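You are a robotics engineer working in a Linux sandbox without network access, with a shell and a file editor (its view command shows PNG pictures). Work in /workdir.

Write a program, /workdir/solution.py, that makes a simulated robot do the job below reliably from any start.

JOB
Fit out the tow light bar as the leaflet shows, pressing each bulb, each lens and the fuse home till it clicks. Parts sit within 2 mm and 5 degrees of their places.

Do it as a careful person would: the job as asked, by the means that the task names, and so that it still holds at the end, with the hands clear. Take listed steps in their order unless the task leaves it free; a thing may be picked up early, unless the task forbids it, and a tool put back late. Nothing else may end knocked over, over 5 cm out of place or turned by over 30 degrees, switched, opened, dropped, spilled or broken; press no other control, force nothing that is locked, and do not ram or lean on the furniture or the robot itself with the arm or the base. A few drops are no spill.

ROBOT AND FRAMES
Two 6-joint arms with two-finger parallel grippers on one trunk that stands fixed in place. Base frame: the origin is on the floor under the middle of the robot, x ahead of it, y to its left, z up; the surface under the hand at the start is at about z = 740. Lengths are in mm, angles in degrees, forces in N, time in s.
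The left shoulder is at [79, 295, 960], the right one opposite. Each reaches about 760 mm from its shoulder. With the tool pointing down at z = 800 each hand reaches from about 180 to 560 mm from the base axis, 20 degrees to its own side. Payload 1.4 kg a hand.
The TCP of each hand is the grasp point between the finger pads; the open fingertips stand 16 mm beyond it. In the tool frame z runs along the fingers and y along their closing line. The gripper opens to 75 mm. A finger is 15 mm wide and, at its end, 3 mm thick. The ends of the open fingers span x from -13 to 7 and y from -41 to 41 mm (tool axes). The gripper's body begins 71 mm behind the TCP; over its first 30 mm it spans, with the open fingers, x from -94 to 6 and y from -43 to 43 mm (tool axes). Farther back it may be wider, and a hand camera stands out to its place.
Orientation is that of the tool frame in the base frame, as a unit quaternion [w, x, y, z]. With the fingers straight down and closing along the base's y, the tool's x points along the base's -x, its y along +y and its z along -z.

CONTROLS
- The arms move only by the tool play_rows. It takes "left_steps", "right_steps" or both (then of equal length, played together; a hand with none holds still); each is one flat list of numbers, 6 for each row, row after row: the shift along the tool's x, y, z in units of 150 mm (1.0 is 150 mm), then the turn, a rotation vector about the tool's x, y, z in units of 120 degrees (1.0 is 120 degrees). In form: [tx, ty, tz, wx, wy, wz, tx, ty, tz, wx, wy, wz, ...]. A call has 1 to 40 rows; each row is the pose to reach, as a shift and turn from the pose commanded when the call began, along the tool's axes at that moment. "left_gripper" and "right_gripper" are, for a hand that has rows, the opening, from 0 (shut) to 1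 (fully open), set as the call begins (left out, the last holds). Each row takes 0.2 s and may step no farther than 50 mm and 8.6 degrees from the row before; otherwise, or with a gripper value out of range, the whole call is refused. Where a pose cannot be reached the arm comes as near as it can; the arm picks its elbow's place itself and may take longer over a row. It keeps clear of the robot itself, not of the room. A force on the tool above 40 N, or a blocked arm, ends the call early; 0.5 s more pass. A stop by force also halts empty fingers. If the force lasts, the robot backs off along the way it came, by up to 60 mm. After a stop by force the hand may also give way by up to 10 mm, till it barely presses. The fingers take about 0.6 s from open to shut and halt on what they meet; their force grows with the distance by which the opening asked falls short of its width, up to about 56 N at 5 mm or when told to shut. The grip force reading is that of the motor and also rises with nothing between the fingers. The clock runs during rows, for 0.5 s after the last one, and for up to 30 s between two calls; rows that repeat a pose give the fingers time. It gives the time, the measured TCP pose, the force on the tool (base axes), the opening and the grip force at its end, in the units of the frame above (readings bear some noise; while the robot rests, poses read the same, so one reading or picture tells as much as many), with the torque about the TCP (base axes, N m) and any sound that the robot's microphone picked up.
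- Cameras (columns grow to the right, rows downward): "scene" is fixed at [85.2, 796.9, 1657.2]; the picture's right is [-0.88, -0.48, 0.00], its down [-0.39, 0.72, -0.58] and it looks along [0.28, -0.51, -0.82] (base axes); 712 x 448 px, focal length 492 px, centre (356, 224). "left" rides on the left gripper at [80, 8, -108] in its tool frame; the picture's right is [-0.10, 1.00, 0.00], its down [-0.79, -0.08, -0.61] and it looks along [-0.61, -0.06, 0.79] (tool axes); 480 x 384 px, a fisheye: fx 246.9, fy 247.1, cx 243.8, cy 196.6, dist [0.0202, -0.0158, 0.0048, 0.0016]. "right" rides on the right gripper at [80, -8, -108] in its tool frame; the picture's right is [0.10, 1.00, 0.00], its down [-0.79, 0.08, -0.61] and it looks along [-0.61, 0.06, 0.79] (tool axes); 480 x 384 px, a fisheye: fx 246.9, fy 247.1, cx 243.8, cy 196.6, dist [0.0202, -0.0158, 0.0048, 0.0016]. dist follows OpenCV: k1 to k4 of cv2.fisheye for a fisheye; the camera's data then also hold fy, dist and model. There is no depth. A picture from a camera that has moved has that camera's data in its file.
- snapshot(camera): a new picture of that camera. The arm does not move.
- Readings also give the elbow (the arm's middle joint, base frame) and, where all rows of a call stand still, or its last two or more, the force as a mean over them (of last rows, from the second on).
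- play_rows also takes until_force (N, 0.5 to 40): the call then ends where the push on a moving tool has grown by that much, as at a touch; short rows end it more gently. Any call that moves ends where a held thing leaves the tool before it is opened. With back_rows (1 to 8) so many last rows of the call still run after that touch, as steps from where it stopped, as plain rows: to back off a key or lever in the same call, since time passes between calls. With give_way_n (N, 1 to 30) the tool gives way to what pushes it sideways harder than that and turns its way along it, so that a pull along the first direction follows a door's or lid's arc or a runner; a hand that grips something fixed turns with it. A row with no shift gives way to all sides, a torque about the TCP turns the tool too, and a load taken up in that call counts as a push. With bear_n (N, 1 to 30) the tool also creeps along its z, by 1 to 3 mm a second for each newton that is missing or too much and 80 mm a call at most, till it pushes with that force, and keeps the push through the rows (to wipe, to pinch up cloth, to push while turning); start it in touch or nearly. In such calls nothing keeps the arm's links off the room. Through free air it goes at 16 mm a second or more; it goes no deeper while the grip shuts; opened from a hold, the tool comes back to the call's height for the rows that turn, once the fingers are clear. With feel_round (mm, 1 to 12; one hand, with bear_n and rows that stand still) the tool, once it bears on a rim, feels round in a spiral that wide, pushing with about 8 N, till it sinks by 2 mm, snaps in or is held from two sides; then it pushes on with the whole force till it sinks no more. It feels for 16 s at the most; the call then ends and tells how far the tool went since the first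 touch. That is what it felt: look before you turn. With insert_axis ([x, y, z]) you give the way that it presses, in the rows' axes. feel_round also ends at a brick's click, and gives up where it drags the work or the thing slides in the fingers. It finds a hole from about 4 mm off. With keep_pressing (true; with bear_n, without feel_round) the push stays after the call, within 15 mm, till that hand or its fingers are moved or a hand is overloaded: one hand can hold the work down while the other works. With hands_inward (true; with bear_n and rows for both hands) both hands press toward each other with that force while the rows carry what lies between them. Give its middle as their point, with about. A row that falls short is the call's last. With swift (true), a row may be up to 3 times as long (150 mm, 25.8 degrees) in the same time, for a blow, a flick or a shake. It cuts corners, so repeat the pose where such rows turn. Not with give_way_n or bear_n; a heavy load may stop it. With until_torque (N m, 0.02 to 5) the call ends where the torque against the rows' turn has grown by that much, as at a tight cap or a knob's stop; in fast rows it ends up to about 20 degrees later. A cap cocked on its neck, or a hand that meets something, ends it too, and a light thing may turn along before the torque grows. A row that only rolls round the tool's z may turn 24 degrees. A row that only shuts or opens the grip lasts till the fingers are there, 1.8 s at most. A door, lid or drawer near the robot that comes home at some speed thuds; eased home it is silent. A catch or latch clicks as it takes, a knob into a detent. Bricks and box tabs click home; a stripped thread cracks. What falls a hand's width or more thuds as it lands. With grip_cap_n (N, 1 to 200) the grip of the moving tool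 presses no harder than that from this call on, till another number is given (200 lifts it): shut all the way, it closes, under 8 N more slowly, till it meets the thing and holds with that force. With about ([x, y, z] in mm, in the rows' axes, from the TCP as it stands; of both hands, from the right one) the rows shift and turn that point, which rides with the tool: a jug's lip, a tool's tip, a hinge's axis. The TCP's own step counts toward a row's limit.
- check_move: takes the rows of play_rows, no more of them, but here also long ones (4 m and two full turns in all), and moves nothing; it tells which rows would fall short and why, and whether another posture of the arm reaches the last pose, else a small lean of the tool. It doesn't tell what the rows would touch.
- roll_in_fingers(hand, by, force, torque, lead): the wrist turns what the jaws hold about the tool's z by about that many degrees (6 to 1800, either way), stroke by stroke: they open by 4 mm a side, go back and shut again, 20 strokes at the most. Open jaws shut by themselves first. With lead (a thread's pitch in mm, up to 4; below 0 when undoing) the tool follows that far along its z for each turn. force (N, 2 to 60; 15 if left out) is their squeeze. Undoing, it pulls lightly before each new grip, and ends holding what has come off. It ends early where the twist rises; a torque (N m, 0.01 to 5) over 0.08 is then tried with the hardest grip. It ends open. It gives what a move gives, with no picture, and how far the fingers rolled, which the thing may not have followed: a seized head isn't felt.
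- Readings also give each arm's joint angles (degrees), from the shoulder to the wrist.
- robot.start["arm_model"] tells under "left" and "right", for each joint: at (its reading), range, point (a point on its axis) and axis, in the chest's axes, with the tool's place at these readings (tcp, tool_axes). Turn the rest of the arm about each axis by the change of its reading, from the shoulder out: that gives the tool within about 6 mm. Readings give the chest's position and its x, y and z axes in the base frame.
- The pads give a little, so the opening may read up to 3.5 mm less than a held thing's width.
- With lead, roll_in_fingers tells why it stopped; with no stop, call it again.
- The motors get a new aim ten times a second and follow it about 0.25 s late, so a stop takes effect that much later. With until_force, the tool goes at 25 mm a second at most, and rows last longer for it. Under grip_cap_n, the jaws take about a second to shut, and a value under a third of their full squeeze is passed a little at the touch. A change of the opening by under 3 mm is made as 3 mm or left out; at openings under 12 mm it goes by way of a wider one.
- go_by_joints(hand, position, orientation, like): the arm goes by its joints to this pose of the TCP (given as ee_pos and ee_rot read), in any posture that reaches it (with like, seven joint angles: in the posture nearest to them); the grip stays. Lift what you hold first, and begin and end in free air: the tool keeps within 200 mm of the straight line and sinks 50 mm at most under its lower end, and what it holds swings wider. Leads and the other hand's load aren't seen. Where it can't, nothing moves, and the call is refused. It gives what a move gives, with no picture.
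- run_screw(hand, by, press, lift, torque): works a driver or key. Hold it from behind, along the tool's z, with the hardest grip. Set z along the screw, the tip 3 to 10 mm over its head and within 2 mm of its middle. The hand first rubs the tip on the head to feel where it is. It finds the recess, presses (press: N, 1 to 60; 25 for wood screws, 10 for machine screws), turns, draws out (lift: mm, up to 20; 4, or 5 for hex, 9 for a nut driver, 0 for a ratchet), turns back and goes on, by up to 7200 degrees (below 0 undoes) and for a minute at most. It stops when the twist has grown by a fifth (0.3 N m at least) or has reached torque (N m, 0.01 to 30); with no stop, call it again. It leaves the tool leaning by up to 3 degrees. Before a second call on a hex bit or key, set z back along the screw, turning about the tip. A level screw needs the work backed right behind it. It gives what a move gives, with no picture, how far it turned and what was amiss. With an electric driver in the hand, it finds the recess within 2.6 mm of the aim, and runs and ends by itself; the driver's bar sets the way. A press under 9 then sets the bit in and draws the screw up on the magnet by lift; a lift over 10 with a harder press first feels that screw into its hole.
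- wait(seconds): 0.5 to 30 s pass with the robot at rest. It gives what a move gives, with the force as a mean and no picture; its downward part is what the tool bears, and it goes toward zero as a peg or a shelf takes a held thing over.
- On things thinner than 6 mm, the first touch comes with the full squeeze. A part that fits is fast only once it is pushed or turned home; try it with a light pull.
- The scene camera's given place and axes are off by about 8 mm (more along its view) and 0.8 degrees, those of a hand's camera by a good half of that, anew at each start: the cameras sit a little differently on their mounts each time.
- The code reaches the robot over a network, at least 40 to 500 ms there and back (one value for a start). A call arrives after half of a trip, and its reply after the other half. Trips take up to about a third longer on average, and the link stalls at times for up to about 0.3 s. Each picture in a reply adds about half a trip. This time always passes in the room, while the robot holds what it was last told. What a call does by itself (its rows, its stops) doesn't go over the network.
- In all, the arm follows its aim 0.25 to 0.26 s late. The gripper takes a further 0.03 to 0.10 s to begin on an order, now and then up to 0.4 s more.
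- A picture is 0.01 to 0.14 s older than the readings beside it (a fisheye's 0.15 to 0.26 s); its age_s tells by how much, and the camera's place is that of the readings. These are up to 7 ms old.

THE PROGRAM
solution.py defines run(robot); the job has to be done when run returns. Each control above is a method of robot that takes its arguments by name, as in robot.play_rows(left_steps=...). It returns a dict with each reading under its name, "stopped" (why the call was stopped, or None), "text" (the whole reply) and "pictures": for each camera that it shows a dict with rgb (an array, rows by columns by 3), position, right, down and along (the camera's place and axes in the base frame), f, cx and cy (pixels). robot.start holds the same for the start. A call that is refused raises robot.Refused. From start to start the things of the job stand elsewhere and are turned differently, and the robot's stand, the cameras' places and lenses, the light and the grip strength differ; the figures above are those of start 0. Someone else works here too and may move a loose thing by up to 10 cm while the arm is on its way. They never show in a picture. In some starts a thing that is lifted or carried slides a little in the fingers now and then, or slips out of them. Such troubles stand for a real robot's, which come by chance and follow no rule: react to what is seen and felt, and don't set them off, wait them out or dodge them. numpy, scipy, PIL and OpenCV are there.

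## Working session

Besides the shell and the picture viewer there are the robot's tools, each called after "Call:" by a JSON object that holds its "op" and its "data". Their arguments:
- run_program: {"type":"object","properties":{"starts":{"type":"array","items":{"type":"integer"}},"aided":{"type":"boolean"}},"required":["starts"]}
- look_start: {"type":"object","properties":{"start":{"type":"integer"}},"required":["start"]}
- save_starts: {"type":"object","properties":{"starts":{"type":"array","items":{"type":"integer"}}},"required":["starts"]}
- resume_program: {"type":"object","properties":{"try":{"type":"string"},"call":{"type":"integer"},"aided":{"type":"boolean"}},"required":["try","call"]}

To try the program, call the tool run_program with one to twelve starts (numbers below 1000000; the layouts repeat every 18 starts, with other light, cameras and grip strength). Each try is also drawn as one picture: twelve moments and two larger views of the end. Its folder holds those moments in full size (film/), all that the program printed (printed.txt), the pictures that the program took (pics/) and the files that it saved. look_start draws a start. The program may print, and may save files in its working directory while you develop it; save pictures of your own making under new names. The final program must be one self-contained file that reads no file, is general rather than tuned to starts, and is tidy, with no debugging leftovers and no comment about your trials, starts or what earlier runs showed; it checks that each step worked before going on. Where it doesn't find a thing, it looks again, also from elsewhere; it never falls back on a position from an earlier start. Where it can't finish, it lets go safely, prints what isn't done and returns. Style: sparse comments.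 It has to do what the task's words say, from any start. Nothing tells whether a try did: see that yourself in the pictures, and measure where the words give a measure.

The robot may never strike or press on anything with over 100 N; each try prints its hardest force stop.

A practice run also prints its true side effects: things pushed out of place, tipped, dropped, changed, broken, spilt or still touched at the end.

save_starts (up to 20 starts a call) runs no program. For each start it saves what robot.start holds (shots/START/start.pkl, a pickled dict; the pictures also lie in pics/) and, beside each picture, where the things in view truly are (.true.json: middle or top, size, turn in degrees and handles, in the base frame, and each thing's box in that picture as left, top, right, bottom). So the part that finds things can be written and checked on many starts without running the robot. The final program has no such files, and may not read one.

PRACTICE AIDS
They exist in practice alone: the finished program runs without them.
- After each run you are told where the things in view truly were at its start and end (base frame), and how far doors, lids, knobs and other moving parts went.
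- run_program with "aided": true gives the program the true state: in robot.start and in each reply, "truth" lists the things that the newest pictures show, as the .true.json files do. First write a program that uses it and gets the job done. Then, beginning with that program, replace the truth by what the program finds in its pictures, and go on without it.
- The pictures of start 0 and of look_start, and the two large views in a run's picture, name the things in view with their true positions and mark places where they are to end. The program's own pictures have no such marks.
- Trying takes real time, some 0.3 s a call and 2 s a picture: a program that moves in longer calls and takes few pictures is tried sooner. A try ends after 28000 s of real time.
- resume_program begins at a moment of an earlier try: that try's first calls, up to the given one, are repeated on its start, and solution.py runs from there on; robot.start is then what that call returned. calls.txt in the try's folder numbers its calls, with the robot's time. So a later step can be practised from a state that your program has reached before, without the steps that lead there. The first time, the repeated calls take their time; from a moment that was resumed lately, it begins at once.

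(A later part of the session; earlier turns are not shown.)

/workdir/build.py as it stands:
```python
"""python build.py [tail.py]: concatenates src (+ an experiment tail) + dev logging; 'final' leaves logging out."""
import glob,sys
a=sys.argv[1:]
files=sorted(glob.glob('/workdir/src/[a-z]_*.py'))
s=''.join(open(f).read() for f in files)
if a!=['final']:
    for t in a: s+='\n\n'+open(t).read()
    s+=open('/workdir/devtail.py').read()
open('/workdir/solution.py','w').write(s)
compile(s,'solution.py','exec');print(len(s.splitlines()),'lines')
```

```bash
cd /workdir; cat src/k_job.py
```

```text
# ----------------------------------------------------------------- the job

PARKED_SWIVEL = 65 * DEG
CLEAR_OF_RING = RING_Z + 9.0


def note(*words):
    pass


class Job:
    def __init__(self, robot):
        self.arms = [Arm(robot, "left"), Arm(robot, "right")]
        self.scene = Scene(self.arms[0].model.robot_base())
        self.random = np.random.default_rng(1)
        self.planner = Planner(self.arms, self.scene, self.random)
        self.steps = leaflet_steps()
        self.place = np.zeros(3)    # where the part being handled was last known to be
        self.clicks = 0             # those heard before it came to the bar

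    # Getting about

    def other(self, arm):
        return self.arms[arm is self.arms[0]]

    def park(self, arm):
        parked = tucked(arm.outward * PARKED_SWIVEL)
        if np.abs(arm.q - parked).max() > 8 * DEG:
            known = arm.model.sightings
            arm.follow(route(arm, self.scene, parked, arm.opening) if known else [tucked(arm.q[0]), parked])

    def go(self, arm, q, opening=FULL_OPENING):
        self.park(self.other(arm))
        waypoints = route(arm, self.scene, q, arm.opening if arm.load else max(opening, arm.opening))
        arm.follow(waypoints, opening=None if arm.load else opening)

    def look(self, arm):
        """A view, with the arm's pose corrected by the bar where that shows."""
        view = arm.look()
        solids = self.scene.parts()
        if arm.load:
            solids += [Solid(arm.pose @ arm.load.pose, *body) for body in arm.load.kind.bodies]
        fit = fit_bar(view, np.eye(4), [2, 2, 2, 0.005, 0.005, 0.005], (5, 3, 2, 1.5), solids)
        note("bar", fit.hits, fit.share, apply(fit.pose, arm.pose[None, :3, 3])[0] - arm.pose[:3, 3])
        if fit.hits > 40 and fit.share > 0.4:
            view.pose = inv(fit.pose) @ view.pose
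            arm.model.learn(arm.q, view.pose, fit.information)
            arm.fix = view.pose @ inv(arm.model.tool(arm.q) @ arm.model.mount())
        return view

    # Finding things

    def sight_bar(self, arm, views):
        """Looks for the bar with an arm whose errors are not yet known; a fit that may be a socket off is not learnt."""
        view, other = arm.look(), self.other(arm)
        views.append(view)
        placed = bool(arm.model.sightings or other.model.sightings)

        def score(fit):
            return np.log1p(fit.hits) - placed * ((fit.pose @ arm.pose - arm.pose)[1, 3] / 100) ** 2

        rival, fit = sorted(search_bar(view), key=score)[-2:]
        note("sight", arm.side, fit.hits, fit.share, rival.hits, (fit.pose @ arm.pose - arm.pose)[:3, 3])
        if fit.hits < 80 or fit.share < 0.45:
            return False
        if score(fit) > score(rival) + 0.14:
            arm.model.learn(arm.q, inv(fit.pose) @ view.pose, fit.information)
        elif not placed:
            arm.model.guess = inv(fit.pose) @ arm.model.guess
        if not other.model.sightings:
            self.scene.robot_base = arm.model.robot_base()
            other.model.guess = self.scene.robot_base @ other.model.base
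        return True

    def calibrate(self, arm, views, enough, most):
        for _ in range(most):
            if len(arm.model.sightings) < enough:
                known = [arm.q] + [sighting[0] for sighting in arm.model.sightings]
                self.go(arm, Lookouts(arm, self.scene, self.random).for_bar(known))
                if not arm.model.mount_known:
                    arm.model.learn_mount(arm.snapshot(), arm.opening)
                self.sight_bar(arm, views)

    def find_bar(self, views):
        """Gives the arm that first makes sure of where the bar is."""
        for swivel, arm in itertools.product((-20, 10, -50, -35, -5, 30), self.arms):
            self.park(self.other(arm))
            arm.follow([tucked(arm.q[0]), tucked(arm.outward * swivel * DEG)], opening=FULL_OPENING)
            arm.model.learn_mount(arm.snapshot(), arm.opening)
            if self.sight_bar(arm, views):
                self.calibrate(arm, views, 1, 4)
            if arm.model.sightings:
                return arm
        raise Trouble("the bar is not in sight")

    def survey(self, arm, points, views, most):
        for q in Lookouts(arm, self.scene, self.random).covering(points, views, most):
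            self.go(arm, q)
            views.append(self.look(arm))

    def own_side(self, arm):
        points = np.vstack([table_grid(35.0, 8).reshape(-1, 3), corners((-58, 50), range(-280, 231, 12), (8,))])
        return points[(points[:, 0] < 240) & (arm.outward * (points[:, 1] - self.scene.robot_base[1, 3]) > -40)]

    def begin(self):
        for arm in self.arms:
            arm.model.learn_mount(arm.robot.start["pictures"][arm.side], arm.opening)
        views = []
        first = self.find_bar(views)
        for arm in first, self.other(first):
            self.calibrate(arm, views, 7, 16)
            if len(arm.model.sightings) < 3:
                raise Trouble(f"the {arm.side} camera does not make out the bar")
            for view in views:
                view.pose = view.arm.model.tool(view.q) @ view.arm.model.mount()
            self.survey(arm, self.own_side(arm), views, 7)
        self.scene.robot_base = np.mean([arm.model.robot_base() for arm in self.arms], axis=0)
        self.scene.place_furniture(views)
        self.scene.update(views)
        if any(len(self.planner.candidates(slots)) < len(slots) for slots in self.steps):
            self.search()
        return True

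    def search(self):
        views = []
        for arm in self.arms:
            self.survey(arm, self.own_side(arm), views, 9)
        self.scene.place_furniture(views)
        self.scene.update(views)

    def inspect(self, arm, place, radius, most):
        views = []
        self.survey(arm, np.r_[place[:2], 8] + np.vstack([circle(r, 12) for r in (radius, radius / 2)]), views, most)
        self.scene.update(views)

    # Taking and putting down

    def check_load(self, arm, view=None):
        """Makes sure that the part is still held, and sees how."""
        load = arm.load
        self.place = (arm.pose @ load.pose)[:3, 3]
        if arm.opening < 0.6 * load.kind.width:
            arm.load = None
            raise Trouble(f"lost the {load.kind.name}")
        if view is not None:
            view, pose = copy.copy(view), inv(SIGHT) @ load.pose
            view.pose = inv(SIGHT) @ arm.model.mount()
            pose = SIGHT @ match(view, pose, load.kind.details(view, pose), load.kind.slack, self.random)
            note("held", pose[:3, 3] - load.place, untwist(pose @ inv(load.pose))[3:] / DEG)
            load.pose = pose

    def hover(self, move):
        """Comes over the part, and sees that it lies as planned and has room round it."""
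        arm, part, scene = move.arm, move.part, self.scene
        planned, above = part.pose, arm.model.joints(shift(z=HOVER) @ part.pose @ move.grip)
        self.go(arm, above)
        scene.update([self.look(arm)])
        note("hover", part.belief, 100 * part.clarity)
        if part in scene.loose and part.clarity < 0.2 and not part.on_bar:
            self.inspect(arm, part.place, 25, 2)
            self.go(arm, above)
            self.look(arm)
        if part not in scene.loose or norm((part.pose - planned)[:3, 3]) > 15:
            raise Trouble(f"the {part.kind.name} is no longer there")
        note("take", (part.pose - planned)[:3, 3], part.belief, 100 * part.clarity)
        if strain(arm, part.pose[None] @ move.grip, move.opening, scene.obstacles(but=part)) > move.cost + 8:
            raise Trouble(f"no room to take the {part.kind.name} this way")

    def descend(self, arm, tool, allowance=4.0):
        for height, within in ((28, 1.5), (0, 0.9)):
            arm.glide(shift(z=height) @ tool, 8.0)
            arm.settle(shift(z=height) @ tool, within)
        note("at", (arm.pose - tool)[:3, 3])
        if norm((arm.pose - tool)[:3, 3]) > allowance:
            raise Trouble("the fingers do not get round the part")

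    def take(self, move):
        arm, part = move.arm, move.part
        self.place = part.place
        self.hover(move)
        tool = part.pose @ move.grip
        arm.glide(shift(z=HOVER - 10) @ tool, opening=move.opening)
        self.descend(arm, tool, 4.0 if move.slot else 6.5)
        arm.grip(0, 7, grip_cap_n=part.kind.squeeze)
        note("width", arm.opening)
        if not move.width - 5 < arm.opening < (move.width + 2 if move.slot else move.opening - 4):
            raise Trouble(f"the {part.kind.name} is not between the fingers as it should be")
        held = inv(arm.pose) @ part.pose
        held[1, 3] = inv(move.grip)[1, 3]
        self.scene.loose.remove(part)
        arm.load = Part(part.kind, held)
        arm.rise(30)
        self.check_load(arm, arm.look() if move.slot else None)
        arm.glide(shift(z=HOVER) @ tool)

    def release(self, arm):
        """Lets go of the load, and leaves it upward."""
        self.check_load(arm)
        arm.relax()
        arm.grip(arm.opening + 2 * FINGER_GAP + 2)
        arm.load = None
        arm.rise(HOVER - 5)

    def set_down(self, move):
        arm, kind = move.arm, move.arm.load.kind
        tool = move.goal @ inv(arm.load.pose)
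        self.go(arm, arm.model.joints(shift(z=HOVER) @ tool))
        self.check_load(arm)
        view = self.look(arm)
        view.cover(kind.hull, arm.pose @ arm.load.pose, 8)
        self.scene.update([view])
        if room(tool[None], arm.balls(move.opening), self.scene.obstacles())[0] < 2:
            raise Trouble("the spot is taken")
        arm.glide(shift(z=12) @ tool)
        arm.glide(tool, 4.0)
        arm.settle(tool, 1.5, 2)
        self.release(arm)
        if move.goal[2, 2] > np.cos(kind.lying) + 0.5:
            kind = kind.righted
        self.scene.loose.append(Part(kind, kind.resting(*move.goal[:2, 3], np.arctan2(*move.goal[1::-1, 2])), 1.0))
        arm.grip(FULL_OPENING)
        self.scene.update([self.look(arm)])

    # Fitting

    def lower(self, move, offset):
        """Lowers the load at an offset from its slot till it is deep enough or held up. Gives the way of its foot."""
        arm, slot = move.arm, move.slot
        fingers = hand_balls(arm.opening, arm.model.mount())[:len(FINGER_POINTS), :3]
        depth = max(slot.home + slot.drop, CLEAR_OF_RING - apply(move.tool_at(0), fingers)[:, 2].min())
        arm.glide(shift(*offset) @ move.tool_at(slot.mouth + 6), 5.0)
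        arm.settle(shift(*offset) @ move.tool_at(slot.mouth + 4), 0.7)
        trail = [arm.foot]
        while len(trail) < 15 and trail[-1][2] > depth + 1.5:
            if trail[-1][2] < slot.mouth - 3:
                offset = (trail[-1] - slot.place)[:2]
            arm.reach(shift(*offset) @ move.tool_at(max(trail[-1][2] - 4, depth - 1)), 2.0)
            trail.append(arm.foot)
            note(" step", offset, arm.foot - slot.place * (1, 1, 0), arm.reading[arm.side + "_ft_force"])
            if arm.push > slot.touch and trail[-1][2] > trail[-2][2] - 2:
                break
        return np.array(trail), trail[-1][2] <= depth + 1.5

    def insert(self, move):
        """Feels for the slot's mouth by touches, each where the mouth most likely is, and lets go once the load is in."""
        arm, slot = move.arm, move.slot
        self.go(arm, arm.model.joints(move.tool_at(slot.home + HOVER)))
        if slot.kind.width < 50:
            arm.glide(move.tool_at(slot.mouth + 18))
        self.check_load(arm, self.look(arm))
        if slot.kind.width > 50:
            arm.settle(move.tool_at(slot.home + 55), 1.5)
        offsets = np.array(list(itertools.product(np.arange(-6, 6.1, 0.5), repeat=2)))
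        odds = (1 + (norm(offsets, axis=1) / 2.2) ** 2 + (offsets @ arm.pose[:2, 1] / 2.2) ** 2) ** -2

        def nearness(points):
            return np.exp(-0.5 * (norm(offsets[:, None] - points, axis=-1).min(axis=1) / 1.1) ** 2)

        for _ in range(9):
            offset = offsets[np.argmax(odds)]
            trail, deep = self.lower(move, offset)
            if not deep and slot.holds(arm.foot):
                self.check_load(arm, arm.look())
                deep = (arm.pose @ arm.load.pose)[2, 2] > np.cos(6 * DEG)
            if deep:
                note("end", arm.foot - slot.place * (1, 1, 0), arm.push)
                return self.release(arm)
            note("touch", offset, arm.foot - slot.place * (1, 1, 0), arm.push)
            contacts = trail[trail[:, 2] < max(trail[-1, 2], slot.mouth) + 1] - slot.place
            odds *= (1 - 0.9 * nearness(contacts[:, :2])) * (1 - 0.4 * nearness(offset[None]))
            arm.glide(shift(z=slot.mouth + 12 - arm.foot[2]) @ arm.pose, 6.0, 0.0)
            self.check_load(arm, arm.look())
        raise Trouble(f"{slot.name} does not go in")

    def bear_down(self, arm, tool, steer=0.0):
        """Pushes straight down from a pose, harder and harder till something clicks, steering against any drift."""
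        point, aside = tool[:3] @ np.r_[PRESS_POINT, 1], np.zeros(2)
        for force in np.arange(8, HARDEST_PRESS + 1, 4):
            gap = arm.pose[:3] @ np.r_[PRESS_POINT, 1] - point
            if self.has_clicked() or gap[2] < -18 or norm(gap[:2]) > 12:
                break
            aside -= steer * (force > 8) * gap[:2].clip(-3, 3)
            arm.press(shift(*aside, gap[2]) @ tool, point, force)
            note(" press", force, arm.pose[:3] @ np.r_[PRESS_POINT, 1] - point, arm.reading[arm.side + "_ft_force"], self.has_clicked())

    def press_top(self, part, last):
        """Presses a bulb or lens home with the fingertips. Tells whether it was there."""
        arm, tool = self.planner.pressing(part, last, PRESS_OPENING, 0, range(0, 360, 10))
        self.go(arm, arm.model.joints(shift(z=40) @ tool), PRESS_OPENING)
        self.look(arm)
        arm.glide(shift(z=16) @ tool)
        arm.settle(shift(z=12) @ tool, 1.2, 2)
        arm.reach(shift(z=-12) @ tool, 4.0)
        height = float((arm.pose - tool)[2] @ np.r_[PRESS_POINT, 1])
        note("contact", arm.side, np.arccos(-tool[2, 2]) / DEG, (arm.pose - tool)[:3] @ np.r_[PRESS_POINT, 1], arm.push)
        if -5 < height < 14:
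            self.bear_down(arm, tool, 0.8 * (part.kind is BULB))
        arm.relax()
        arm.rise(HOVER - 20)
        return height > -5

    def press_held(self, part, last):
        """Takes the fuse anew from above and presses it home. Tells whether it was there.

        If it has tipped over in its holder, the second, deeper hold on its faces stands it up.
        """
        for depth, headings in ((5, (0, 90, 180, 270)), (11, (90, 270))):
            arm, tool = self.planner.pressing(part, last, HOLD_OPENING, depth, headings)
            self.go(arm, arm.model.joints(shift(z=50) @ tool), HOLD_OPENING)
            self.look(arm)
            self.descend(arm, tool)
            arm.grip(0, 7, grip_cap_n=HOLD_SQUEEZE)
            there = any(abs(arm.opening - width) < 3 for width in (FUSE.width, FUSE_THICKNESS))
            note("contact", arm.side, np.arccos(-tool[2, 2]) / DEG, (arm.pose - tool)[:3] @ np.r_[PRESS_POINT, 1], arm.opening)
            if there:
                self.bear_down(arm, tool)
            arm.relax()
            arm.grip(arm.opening + 2 * FINGER_GAP + 2)
            arm.rise(HOVER - 20)
            if there:
                return True
        return False

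    def has_clicked(self):
        return sum(arm.clicks for arm in self.arms) > self.clicks

    def find_cup(self, part, arm):
        """Sees whether a cup is on the socket, and how it sits."""
        above = arm.q
        for _ in range(2):
            view = self.look(arm)
            if is_covered(view, part.place * (1, 1, 0)):
                sigmas = [(1, 1, 1, 0.03, 0.03, 0.01), (2, 2, 3, 0.15, 0.15, 0.01)]
                pose = match(view, part.pose, CUP.details(view, part.pose), sigmas, self.random)
                note("seated", pose[:3, 3] - part.place, np.arccos(pose[2, 2]) / DEG)
                if pose[2, 3] > part.place[2] + 4 or pose[2, 2] < np.cos(8 * DEG):
                    part.pose = pose
                return True
            self.go(arm, Lookouts(arm, self.scene, self.random).covering(part.place + circle(20, 12), [], 1)[0])
        return False

    def finish(self, slot, arm):
        """Sees to it that what was left at a slot is home; if it is not, it counts as loose again."""
        part = Part(slot.kind, slot.pose, 1.5)
        self.scene.fitted.append(part)
        for _ in range(2):
            there = self.attempt({CUP: self.find_cup, FUSE: self.press_held}.get(slot.kind, self.press_top), part, arm)
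            if there and np.allclose(part.pose, slot.pose) if slot.kind is CUP else self.has_clicked():
                return True
            if there is False:
                break
            self.planner.mishaps.append(copy.copy(part))
        self.scene.fitted.remove(part)
        if there is not False:
            self.scene.loose.append(part)
        note("TROUBLE", slot.name, "is not home", there)
        self.scene.expect_fallen(slot.kind)
        self.attempt(self.inspect, arm, slot.place, 110, 3)
        return False

    # The work

    def carry(self, move):
        self.take(move)
        (self.insert if move.slot else self.set_down)(move)
        return True

    def get_clear(self, arm):
        """Frees the hand after trouble. A part that is down in a slot, or stuck, is left where it is."""
        arm.relax()
        if arm.load:
            self.check_load(arm)
            if any(slot.holds(arm.foot) for slot in self.steps[0]):
                self.release(arm)
        elif arm.opening < FULL_OPENING - 6 and arm.pose[2, 3] < 75:
            arm.grip(arm.opening + 2 * FINGER_GAP)
        for _ in range(4):
            higher = shift(z=min(30, 135 - arm.pose[2, 3])) @ arm.pose
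            if arm.pose[2, 3] < 110 and joint_room(arm.joints(higher)) > -3 * DEG:
                arm.reach(higher, 8.0)
        if arm.load:
            self.check_load(arm, arm.look())
            self.set_down(self.planner.laying(arm))

    def attempt(self, step, *arguments):
        """Gives what the step gives; after trouble, None, with both hands empty and clear."""
        try:
            return step(*arguments)
        except Trouble as trouble:
            note("TROUBLE", trouble)
        for arm in self.arms:
            for tries_left in range(4, -1, -1):
                try:
                    self.get_clear(arm)
                    break
                except Trouble as trouble:
                    note("TROUBLE", "in recovery:", trouble)
                    if not tries_left:
                        raise

    def advance(self):
        """Makes one move, and tells whether it filled a slot."""
        slots, move = self.steps[0], self.planner.next_move(self.steps)
        if move.part is None:
            note("TROUBLE", "none to be had", slots[0].kind.name)
            self.scene.expect_fallen(slots[0].kind)
            self.attempt(self.search)
            return False
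        note("MOVE", move.part.kind.name, move.part.place, move.arm.side, move.cost, move.slot.name if move.slot else move.goal[:3, 3], np.arccos(-(move.goal @ move.grip)[2, 2]) / DEG)
        self.clicks = sum(arm.clicks for arm in self.arms)
        carried = self.attempt(self.carry, move)
        if not carried:
            self.planner.mishaps.append(copy.copy(move.part))
        if not carried and move.part not in self.scene.loose:
            self.scene.expect_fallen(move.part.kind)
        for slot in slots:
            if norm((slot.place - self.place)[:2]) < 15:
                if move.part in self.scene.loose:
                    self.scene.loose.remove(move.part)
                if self.finish(slot, move.arm):
                    slots.remove(slot)
                    return True
        if not carried:
            self.attempt(self.inspect, move.arm, self.place, 130, 4)
        return False

    def work(self):
        if not any(self.attempt(self.begin) for _ in range(3)):
            raise Trouble("the table could not be surveyed")
        while self.steps:
            if not any(self.advance() for _ in range(12)):
                raise Trouble(f"no {self.steps[0][0].kind.name} could be fitted")
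            self.steps = [slots for slots in self.steps if slots]


def run(robot):
    job = Job(robot)
    try:
        job.work()
    except Trouble as trouble:
        print("Stopped:", trouble)
        print("Not fitted:", ", ".join(slot.name for slots in job.steps for slot in slots))
    for arm in job.arms:
        try:
            job.park(arm)
        except Trouble as trouble:
            print("Not parked:", trouble)
```

```bash
cd /workdir; python build.py; python tr.py 024_start18 205 235; ls runs/024_start18; cat src/h_arm.py
```

```text
1883 lines
205 r [-188.1 -211.0 92.4]  true fus [-211 -175 3] 90 F [-1.4 -0.5 0.6] w 75.0   
206 r [-208.2 -184.9 85.5]  true fus [-211 -175 3] 90 F [0.6 0.2 0.0] w 75.0   
207 snapshot bar 145 0.72 [-0.9 1.1 -0.5] | hover 3.07 51.32 | take [-0.1 -0.1 0.3] 3.07 51.32
208 r [-206.9 -185.1 75.7]  true fus [-211 -175 3] 90 F [0.2 -0.3 0.9] w 39.0   
209 r [-208.5 -185.7 42.7]  true fus [-211 -175 3] 90 F [-0.1 0.0 -0.6] w 39.0   
210 r [-207.2 -185.2 16.1]  true fus [-211 -175 3] 90 F [-0.1 -0.6 1.8] w 39.0   at [0.4 0.0 1.0]
211 r [-210.9 -176.3 4.4]  true  [-212 -176 4] 90 F [-0.1 0.9 0.8] w 28.2   width 28.20
212 r [-213.2 -176.4 23.0]  true  [-213 -177 22] 90 F [1.2 0.0 -1.5] w 28.2   
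213 r [-210.5 -177.0 34.6]  true  [-212 -176 33] 90 F [-0.9 1.4 0.7] w 28.2   
214 snapshot held [-1.1 0.1 -0.7] [-0.1 0.0 0.2]
215 r [-210.9 -177.3 74.0]  true  [-211 -177 74] 90 F [0.1 0.0 -0.4] w 28.2   
216 r [0.8 0.4 131.0] [0.2 -0.3] true  [1 0 132] 0 F [-0.5 0.2 0.2] w 28.2   
217 r [-0.2 -0.1 129.9] [0.0 -0.2] true  [1 -1 130] 0 F [1.1 -0.1 0.2] w 28.2   
218 r [-0.5 -0.5 87.4] [-0.3 0.5] true  [0 -2 88] 1 F [-0.4 -0.1 -0.3] w 28.2   
219 snapshot bar 57 0.30 [-1.4 1.5 0.3] | held [0.3 -0.1 0.2] [0.0 -0.0 -0.0] | OFFSET -3.60
220 r [1.2 0.9 78.6] [0.1 -0.2] true  [-1 -1 79] 0 F [-0.6 0.5 0.5] w 28.2   
221 r [0.2 0.9 74.2] [-0.0 -0.1] true  [-2 0 75] 0 F [0.3 0.6 0.7] w 28.2   
222 r [-0.5 0.4 73.6] [-0.0 0.1] true  [-3 -1 74] 1 F [0.3 0.2 -0.3] w 28.2   
223 r [-0.4 -0.1 73.4] [-0.0 0.1] true  [-3 -1 74] 1 F [-0.2 0.5 -0.6] w 28.2   
224 r [-0.4 -0.3 73.6] [-0.0 0.1] true  [-3 -1 74] 1 F [0.2 -0.2 -0.7] w 28.2   
225 r [-0.4 -0.2 72.1] [-0.1 -0.0] true  [-3 -1 73] 1 F [-0.3 -0.4 0.5] w 28.2   
226 r [-0.0 -0.6 67.2] [-0.0 -0.1] true  [-3 -1 68] 1 F [0.6 -0.3 0.5] w 28.2   
227 r [-0.0 0.0 64.8] [-0.0 0.1] true  [-3 -1 65] 1 F [-0.5 -1.4 0.9] w 28.2   
228 r [0.6 0.7 61.5] [0.2 -0.1] true  [-3 0 62] 0 F [-0.2 0.0 0.2] w 28.2   end [0.6 0.6 44.5] 0.20
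229 r [0.6 0.7 61.5] [0.2 -0.1] true  [-3 0 62] 0 F [-0.3 0.4 0.2] w 28.2   
230 r [-1.7 10.1 65.1] [1.7 0.7] true  [-23 10 45] 69 F [-0.5 0.0 0.3] w 44.2  1 (right hand): the force on the to TROUBLE right arm: stopped in row 1 (rig
231 l [-373.3 383.1 223.3]  true red [-246 442 27] 0 F [-0.4 -0.5 0.3] w 6.2   
232 r [-1.4 9.6 62.5] [1.7 0.7] true  [-35 10 43] 90 F [0.5 0.6 -0.1] w 44.2   
233 r [-3.6 7.2 85.2] [1.2 1.1] true  [-35 10 43] 90 F [-0.3 0.7 -1.2] w 44.2   
234 r [-3.6 7.1 115.2] [1.3 1.1] true  [-35 10 43] 90 F [-0.3 0.7 0.0] w 44.2   
235 snapshot held [-6.4 1.1 -4.5] [-0.7 -0.0 1.0]
calls.pkl
calls.txt
film
film.png
log.txt
notes.pkl
pics
printed.txt
solution.py
states.pkl


# ------------------------------------------------------------------ motion

class Trouble(Exception):
    """A step did not go as planned."""


def between(a, b, stride=46.0, turn=8.2 * DEG, least=0):
    """Poses on the straight way from a to b, without a."""
    gap = untwist(inv(a) @ b)
    n = int(max(norm(gap[:3]) / stride, norm(gap[3:]) / turn, least)) + 1
    return list(a @ twist(np.outer(np.arange(1, n + 1) / n, gap)))


def allowed(q):
    return np.clip(q, JOINT_LOW, JOINT_HIGH)


class Arm:
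    ROW_UNITS = np.repeat([150, 120 * DEG], 3)

    def __init__(self, robot, side):
        self.robot, self.side = robot, side
        self.outward = 1 if side == "left" else -1
        self.model = ArmModel(robot.start, side)
        self.reading = robot.start
        self.aim = read_pose(robot.start, side)
        self.adrift = False     # after a stop, the aim is only roughly known till the hand is in free air
        self.fix = np.eye(4)
        self.load = None        # the part in the fingers, posed in the tool's frame
        self.clicks = 0

    @property
    def q(self):
        return joints_for(inv(self.model.base) @ read_pose(self.reading, self.side))

    @property
    def aim_q(self):
        return joints_for(inv(self.model.base) @ self.aim)

    @property
    def pose(self):
        return self.fix @ self.model.tool(self.q)

    @property
    def opening(self):
        return self.reading[self.side + "_grip_width"]

    @property
    def push(self):
        return self.reading[self.side + "_ft_force"][2]

    @property
    def foot(self):
        return (self.pose @ self.load.pose @ (0, 0, -self.load.kind.foot, 1))[:3]

    def balls(self, opening):
        balls = hand_balls(opening, self.model.mount())
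        if self.load is None:
            return balls
        points = apply(self.load.pose, self.load.kind.hull[::5])
        points = np.broadcast_to(np.c_[points, np.zeros(len(points))], balls.shape[:-2] + (len(points), 4))
        return np.concatenate([balls, points], axis=-2)

    def aim_at(self, q):
        return self.model.base @ chain(q)[0]

    def joints(self, pose):
        return self.model.joints(inv(self.fix) @ pose)

    def call(self, name, **arguments):
        try:
            reply = getattr(self.robot, name)(**arguments)
        except self.robot.Refused as refusal:
            raise Trouble(f"{self.side} arm: {refusal}")
        self.clicks += bool(re.search("heard.*(snap|click)", reply["text"]))
        return reply

    def play(self, aims, opening=None, **options):
        """Plays poses, given in the robot's own frame, as rows."""
        if opening is not None:
            options[self.side + "_gripper"] = float(np.clip(opening / FULL_OPENING, 0, 1))
        aims = [step for a, b in zip([self.aim] + aims, aims) for step in between(a, b)]
        for first in range(0, len(aims), 20):
            batch = np.array(aims[first:first + 20])
            rows = untwist(inv(self.aim) @ batch) / self.ROW_UNITS
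            self.reading = self.call("play_rows", **{self.side + "_steps": rows.ravel().tolist()}, **options)
            self.aim = batch[-1]
            short = re.search(".*out of reach.*", self.reading["text"])
            if self.reading["stopped"] or short:
                self.aim, self.adrift = read_pose(self.reading, self.side), True
                raise Trouble(f"{self.side} arm: {self.reading['stopped'] or short[0]}")

    def move(self, q, stride, rests=1, **options):
        """Takes the aim straight to where these joints would put it."""
        aim, swing = self.aim_at(allowed(q)), np.abs(allowed(q) - self.aim_q).max()
        self.play(between(self.aim, aim, stride, stride * DEG / 3, 2 * swing / DEG / stride) + [aim] * rests, **options)

    def reach(self, pose, stride, carry=np.inf, **options):
        """Moves straight by what the tool lacks of the pose, so that its lag is made up for, as far as carry."""
        lag = norm((self.aim - read_pose(self.reading, self.side))[:3, 3])
        self.move(self.joints(pose) + (self.aim_q - self.q) * min(1, carry / (lag + 1e-6)), stride, **options)

    def glide(self, pose, stride=12.0, carry=8.0, **options):
        self.reach(pose, stride, carry, **options)
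        if norm(self.pose[:3, 3] - pose[:3, 3]) > 14:
            self.relax()
            raise Trouble(f"{self.side} arm: held back")

    def rise(self, height):
        """Straight up, at first only so far that nothing is torn if the hand is caught."""
        start = self.pose
        self.glide(shift(z=22) @ start, 6.0, 0.0)
        self.glide(shift(z=height) @ start)

    def relax(self):
        self.move(self.q, 12.0)

    def settle(self, pose, within, tries=4):
        for _ in range(tries):
            gap = untwist(inv(self.pose) @ pose)
            if norm((pose - self.pose)[:3, 3] * (1, 1, 0.5)) < within and norm(gap[3:]) < 0.8 * DEG:
                break
            self.glide(self.pose @ twist(0.8 * gap))

    def give(self, q, point):
        """How far the soft joints give for each newton of an upward push at a point."""
        return self.model.jacobian(q, point)[2] / JOINT_STIFFNESS

    def press(self, pose, point, force, stride=6.0):
        """Aims past a pose by as much as it takes to push straight down at a point with this force."""
        q = self.joints(pose)
        self.move(q - force * self.give(q, point), stride, rests=2)

    def follow(self, waypoints, **options):
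        """Goes through joint readings, evenly in the joints."""
        if self.adrift:
            self.aim, self.adrift = read_pose(self.reading, self.side), False
        self.fix = np.eye(4)
        aims, q = [], self.aim_q
        for goal in allowed(waypoints):
            fine = self.aim_at(np.linspace(q, goal, 200))
            steps = untwist(inv(fine[:-1]) @ fine[1:])
            lengths = np.maximum(norm(steps[:, :3], axis=1) / 35, norm(steps[:, 3:], axis=1) / (7 * DEG))
            rows = np.r_[0, np.cumsum(lengths.clip(np.abs(goal - q).max() / 199 / (8 * DEG)))]
            aims += list(fine[np.searchsorted(rows, np.linspace(0, rows[-1], int(rows[-1]) + 2)[1:] - 1e-9)])
            q = goal
        self.play(aims + aims[-1:] * 2, **options)

    def grip(self, opening, rows=4, **options):
        self.play([self.aim] * rows, opening, **options)

    def snapshot(self):
        return self.call("snapshot", camera=self.side)["pictures"][self.side]

    def look(self):
        view = View(self.snapshot(), self.pose @ self.model.mount())
        view.arm, view.q = self, self.q
        cover_hand(view, self.pose, self.opening)
        return view
```

```bash
cd /workdir; cat src/j_plan.py; cat devtail.py; cat x8.py
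```

```text
# ---------------------------------------------------------------- planning

HOVER, FINGER_GAP, GRAZE = 70.0, 5.0, 5.0
PRESS_OPENING, PRESS_POINT, HARDEST_PRESS = 5.0, np.array([3.0, 0.0, FINGERTIP]), 36.0
HOLD_OPENING, HOLD_SQUEEZE = 60.0, 52.0


@dataclass(eq=False)
class Slot:
    """A place on the bar, with the heights of a part's foot where it enters and where it is home."""

    kind: Kind
    place: np.ndarray
    mouth: float
    home: float
    name: str
    touch: float = 4.0      # the push that tells it from a miss
    drop: float = 3.0       # from how far above its home the part is let go

    @property
    def pose(self):
        return shift(*self.place[:2], self.home + self.kind.foot)

    def holds(self, foot):
        return norm((foot - self.place)[:2]) < 8 and foot[2] < self.mouth - 5


def leaflet_steps():
    def at_sockets(kind, numbers, mouth, home, **more):
        return [Slot(kind, SOCKETS[n], mouth, home, f"{kind.name} {n + 1}", **more) for n in numbers]

    lenses = [at_sockets(kind, numbers, 56.0, 40.0, touch=2.5)
              for kind, numbers in ((WHITE, [2]), (RED, [1, 3]), (AMBER, [0, 4]))]
    return [at_sockets(CUP, range(5), SOCKET_TOP, BAR_TOP, touch=2.0, drop=7.0), at_sockets(BULB, range(5), SOCKET_TOP, 42.3),
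            *lenses, [Slot(FUSE, HOLDER, HOLDER[2], 41.0, "fuse")]]


@dataclass
class Move:
    cost: float
    arm: Arm = None
    part: Part = None
    grip: np.ndarray = None     # the tool in the part's frame
    width: float = 0.0
    opening: float = 0.0
    goal: np.ndarray = None
    slot: Slot = None

    def tool_at(self, height):
        """The pose of the tool that has the foot of its load at this height over the slot."""
        return shift(z=height - self.slot.home) @ self.goal @ inv(self.arm.load.pose)


LEANS = np.arange(-60, 57, 4) * DEG     # from a kind's best


def true_grips(kind):
    """Grips square to the part's axis, by lean and by turn round that axis."""
    leaning = frame(tool_axes(0.0, kind.lean + LEANS), kind.pinches[0].along * UP) @ shift(*-np.array(kind.pad))
    return spin(np.linspace(0, 2 * np.pi, kind.spins, endpoint=False)) @ leaning[:, None]


def rough_grips(kind):
    """Grips on a part as it lies, with their widths, openings and costs."""
    rest, rows = kind.resting(0, 0), []
    for pinch in kind.pinches:
        for heading, flip, slope, short in itertools.product(pinch.headings, (0, 180), pinch.slopes, pinch.shorts):
            skew = (heading - np.median(pinch.headings)) * DEG * kind.sideways
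            place = shift(*(rest @ (0, 0, pinch.along, 1))[:3]) @ spin((heading + flip) * DEG) @ shift(x=-short)
            opening = pinch.width + pinch.breadth * abs(np.sin(skew)) + 2 * FINGER_GAP
            fingers = FINGER_POINTS[:, :3] + np.outer(FINGER_POINTS[:, 3], (0, opening / 2, 0))
            cost = 2 * (pinch is not kind.pinches[0]) + (skew / 0.5) ** 2 + (short / 5) ** 2
            for tilt in range(-44, 53, 8):
                tool = place @ frame(rot([slope * DEG, 0, 0]) @ tool_axes(0.0, tilt * DEG)) @ shift(*-np.array(kind.pad))
                lift = np.clip(2 - apply(tool, fingers)[:, 2].min(), 0, 4)
                rows.append((inv(rest) @ shift(z=lift) @ tool, pinch.width, opening, cost))
    return [np.array(column) for column in zip(*rows)]


def strain(arm, tools, openings, solids):
    """How awkward it is to bring the open hand straight down to each of these poses; grazing is a last resort."""
    cost = np.full(tools.shape[:-2], np.inf)
    able = (tools[..., 2, 2] < -0.2) & (np.abs(tools[..., 2, 1]) < 0.6)
    able[able] = joint_room(joints_for(inv(arm.model.placed()) @ tools[able])) > -5 * DEG
    if not able.any():
        return cost
    tools, balls = tools[able], arm.balls(np.broadcast_to(openings, able.shape)[able])
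    q = arm.model.joints(np.array([tools, shift(z=HOVER) @ tools]))
    limit = joint_room(q).min(axis=0) / DEG
    heights = (apply(tools, balls[..., :3])[..., 2] - balls[..., 3]).min(axis=-1)
    gap = np.where((heights > -1) & (limit > 0), 4 + 1.5 * heights, -np.inf)
    for read in arm.aim_at(q):
        to_robot = room(read, balls, robot_body(np.eye(4))) - 8
        gap = np.where(to_robot > -1, np.minimum(gap, to_robot), -np.inf)
    for rise in (0, 10, 25, 45, HOVER):
        clear = gap > -GRAZE
        gap[clear] = np.minimum(gap[clear], room(shift(z=rise) @ tools[clear], balls[clear], solids))
    awkward = (((9 - gap).clip(0) / 2.5) ** 2 + ((14 - limit).clip(0) / 5) ** 2 + (q[0, :, 4] / (30 * DEG)) ** 2
               + (q[0, :, 5] / (90 * DEG)) ** 2 + (tools[:, 2, 1] / 0.3) ** 2
               + ((q[..., 2].max(axis=0) / DEG + 35).clip(0) / 6) ** 2
               + 5 * ((-gap).clip(0) + (2 - limit).clip(0) + (0.5 - heights).clip(0)))
    cost[able] = np.where(gap > -GRAZE, awkward, np.inf)
    return cost


class Planner:
    """Chooses the next move: a part to its slot, or to a spot from which that can be done."""

    DETOUR = 8.0

    def __init__(self, arms, scene, random):
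        self.arms, self.scene, self.random = arms, scene, random
        self.rough = {kind: rough_grips(kind) for kind in KINDS + FALLEN}
        self.mishaps = []

    def strains(self, part, grips, openings, more=()):
        """The cost of each grip on a part, for each arm; after mishaps the choice is left partly to chance."""
        solids = [solid for solid in [*self.scene.obstacles(but=part), *more] if solid.distance(part.place) < 280]
        costs = np.array([strain(arm, part.pose @ grips, openings, solids) for arm in self.arms])
        return costs + sum(map(part.overlaps, self.mishaps)) * (2 + 4 * self.random.random(costs.shape))

    def spots(self, kind):
        """Free places on the table, near to where both arms reach, each in twelve turns."""
        points = table_grid(20.0, 15.0).reshape(-1, 3)
        points = points[(points[:, 0] > TABLE_X[0] + 70) & (np.abs(points[:, 1]) < 520)]
        gap = np.min([solid.distance(points) for solid in self.scene.obstacles()], axis=0)
        middle = apply(self.scene.robot_base, np.array([[330, 0, TABLE_Z]]))
        worth = np.minimum(gap, 90) - 0.12 * norm(points - middle, axis=1) - 999 * (gap < kind.width / 2 + 25)
        spots = []
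        for _ in range(7):
            best = points[np.argmax(worth)]
            worth[norm(points - best, axis=1) < 90] = -np.inf
            spots.append(shift(*best[:2]) @ spin(np.arange(0, 360, 30) * DEG))
        return np.vstack(spots)

    def goals(self, kind, slots):
        """Where a part goes next, and the cost of each grip there: its slots or, if it has fallen, spots to right it on."""
        poses = self.spots(kind) @ kind.righting() if kind.righted else [shift(z=slot.drop) @ slot.pose for slot in slots]
        grips = true_grips(kind)
        return poses, np.array([self.strains(Part(kind, pose), grips, kind.width + 2 * FINGER_GAP) for pose in poses])

    def forwarding(self, part, slots, poses, puts):
        """The best move of a part to one of its goals."""
        kind, grips = part.kind, true_grips(part.kind)
        opening = kind.width + 2 * FINGER_GAP
        takes = self.strains(part, grips, opening)
        costs = takes.min(axis=-1) + puts.min(axis=-1) + (LEANS / (20 * DEG if kind.lying else 30 * DEG)) ** 2
        n, arm, lean = best = np.unravel_index(np.argmin(costs), costs.shape)
        take, put = grips[lean, takes[arm, lean].argmin()], grips[lean, puts[best].argmin()]
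        slot, pose = (None, poses[n]) if kind.righted else (slots[n], slots[n].pose)
        return Move(costs[best], self.arms[arm], part, take, kind.width, opening, pose @ put @ inv(take), slot)

    def shifting(self, parts, slots, goals):
        """The best move of one of the parts to a spot from which it can go on."""
        kind, moves = parts[0].kind, [Move(np.inf)]
        spots, same = self.spots(kind) @ kind.resting(0, 0), 1 if kind.sideways else 12
        onward = np.repeat([self.forwarding(Part(kind, spot), slots, *goals).cost for spot in spots[::same]], same)
        grips, widths, openings, roughness = self.rough[kind]
        for part in parts:
            solids = self.scene.obstacles(but=part)
            for arm, take in zip(self.arms, self.strains(part, grips, openings) + roughness):
                for n in np.argsort(take)[:min(8, np.isfinite(take).sum())]:
                    costs = take[n] + 0.5 * strain(arm, spots @ grips[n], openings[n], solids) + onward.clip(0, 60)
                    moves.append(Move(costs.min() + self.DETOUR, arm, part, grips[n], widths[n], openings[n],
                                      spots[costs.argmin()]))
        return min(moves, key=lambda move: move.cost)

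    def laying(self, arm):
        """A move that puts what the arm holds back on the table."""
        kind, grip = arm.load.kind, inv(arm.load.pose)
        turns = spin(np.linspace(0, 2 * np.pi, kind.spins if kind.sideways else 1, endpoint=False))
        goals = ((self.spots(kind) @ kind.resting(0, 0))[:, None] @ turns).reshape(-1, 4, 4)
        opening = arm.opening + 2 * FINGER_GAP
        goals = np.vstack([shift(z=rise) @ goals for rise in (0, 4, 10, 20, 30)])
        costs = strain(arm, goals @ grip, opening, self.scene.obstacles()) + 9 * (goals[:, 2, 3] - kind.rest)
        if not np.isfinite(costs.min()):
            raise Trouble(f"no place to put the {kind.name} down")
        return Move(costs.min(), arm, None, grip, arm.opening, opening, goals[costs.argmin()])

    def pressing(self, part, last, opening, depth, headings):
        """The arm and the pose with which the fingers best push on a part: with no load on the wrist."""
        top, best = part.place + (part.kind.top - depth) * UP, (np.inf, None, None)
        axes = tool_axes(np.array(headings)[:, None] * DEG, np.arange(4, 50, 4) * DEG).reshape(-1, 3, 3)
        tools = frame(axes, top) @ shift(*-PRESS_POINT)
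        for arm, costs in zip(self.arms, self.strains(part, inv(part.pose) @ tools, opening)):
            for n in np.flatnonzero(np.isfinite(costs)):
                q = arm.model.joints(tools[n])
                give = HARDEST_PRESS * arm.give(q, top)
                cost = costs[n] + 2 * (arm is not last) + (norm(give[3:]) / (8 * DEG)) ** 2 + 99 * (joint_room(q - give) < 0)
                best = min(best, (cost, arm, tools[n]), key=lambda choice: choice[0])
        if best[1] is None:
            raise Trouble(f"no way to press on the {part.kind.name}")
        note("pressing", best[0], best[1].side, best[1].model.joints(best[2]) / DEG)
        return best[1:]

    def candidates(self, slots):
        return [part for part in self.scene.loose if part.kind.upright is slots[0].kind][:len(slots)]

    def rescuing(self, steps):
        """A move that fetches a part from where the fitted parts would fence it in."""
        fence = []
        for slots in steps:
            fence += [solid for slot in slots for solid in Part(slot.kind, slot.pose).solids()]
            for part in self.candidates(slots):
                if abs(part.place[0]) < 170 and not part.on_bar:
                    grips, _, openings, roughness = self.rough[part.kind]
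                    now, later = ((self.strains(part, grips, openings, more) + roughness).min() for more in ((), fence))
                    if later > now + 4:
                        return self.shifting([part], slots, self.goals(part.kind, slots))
        return Move(np.inf)

    def next_move(self, steps):
        slots = steps[0]
        parts = [part for part in self.scene.loose if part.on_bar] or self.candidates(slots)
        if not parts:
            return Move(np.inf)
        rescue = Move(np.inf) if parts[0].on_bar else self.rescuing(steps)
        if rescue.part:
            return rescue
        kind = min((part.kind for part in parts), key=lambda kind: kind.lying)
        parts, goals = [part for part in parts if part.kind is kind], self.goals(kind, slots)
        moves = [self.forwarding(part, slots, *goals) for part in parts]
        if min(move.cost for move in moves) > self.DETOUR + 3:
            moves.append(self.shifting(parts, slots, goals))
        return min([Move(np.inf)] + moves, key=lambda move: move.cost)


import pickle, traceback
np.set_printoptions(linewidth=200, suppress=True, precision=1)
class Logged:
    def __init__(s, robot):
        s.robot, s.start, s.Refused, s.log = robot, robot.start, robot.Refused, []
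    def __getattr__(s, name):
        def call(**kw):
            if JOBS:
                job = JOBS[0]
                STATES[len(s.log)] = dict(loose=[(p.kind.name, p.pose.copy()) for p in job.scene.loose], base=job.scene.robot_base, rack=job.scene.rack, leaflet=job.scene.leaflet,
                    **{a.side: dict(pose=a.pose, aim=a.aim.copy(), q=a.q, fix=a.fix.copy(), mount=a.model.mount(), base=a.model.base, values=a.model.values.copy(), guess=a.model.guess.copy(), load=a.load and (a.load.kind.name, a.load.pose.copy())) for a in job.arms})
            try:
                r = getattr(s.robot, name)(**kw)
            except s.Refused as e:
                s.log.append((name, kw, {'refused': str(e)}))
                raise
            s.log.append((name, kw, r))
            return r
        return call
def fmt(w):
    if isinstance(w, (float, np.floating)): return f'{w:.2f}'
    if isinstance(w, (np.ndarray, list)): return '[' + ' '.join(f'{x:.1f}' for x in np.ravel(w)) + ']'
    return str(w)
LINES = []
def note(*words):
    LINES.append(f'{len(ROBOT.log)} ' + ' '.join(map(fmt, words)))
JOBS, STATES = [], {}
_init = Job.__init__
def init(self, robot):
    _init(self, robot); JOBS.append(self)
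Job.__init__ = init
_run = run
NOTES = {}
def run(robot):
    global ROBOT
    robot = ROBOT = Logged(robot)
    try:
        _run(robot)
    except Exception:
        print(traceback.format_exc()[-1500:])
    finally:
        pickle.dump((robot.start, robot.log), open('calls.pkl', 'wb'))
        open('log.txt', 'w').write('\n'.join(LINES) + '\n')
        pickle.dump(NOTES, open('notes.pkl', 'wb'))
        pickle.dump(STATES, open('states.pkl', 'wb'))
# experiment: two bulbs and the fuse, which is put in off-centre
_begin = Job.begin
def begin(self):
    _begin(self)
    self.steps = [self.steps[1][2:4], self.steps[-1]]
    self.scene.fitted += [Part(s.kind, s.pose) for s in leaflet_steps()[4]]
    self.planner.rescuing = lambda steps: Move(np.inf)
    return True
Job.begin = begin
_lower = Job.lower
ONCE = []
def lower(self, move, offset):
    arm = move.arm
    if move.slot.kind is FUSE and not ONCE:
        ONCE.append(3.2 if int(abs(arm.robot.start['left_ee_pos'][0] * 10)) % 2 else -3.6)
        note("OFFSET", ONCE[0])
        arm.load.pose = inv(arm.pose) @ shift(x=-ONCE[0]) @ arm.pose @ arm.load.pose
    return _lower(self, move, offset)
Job.lower = lower
```

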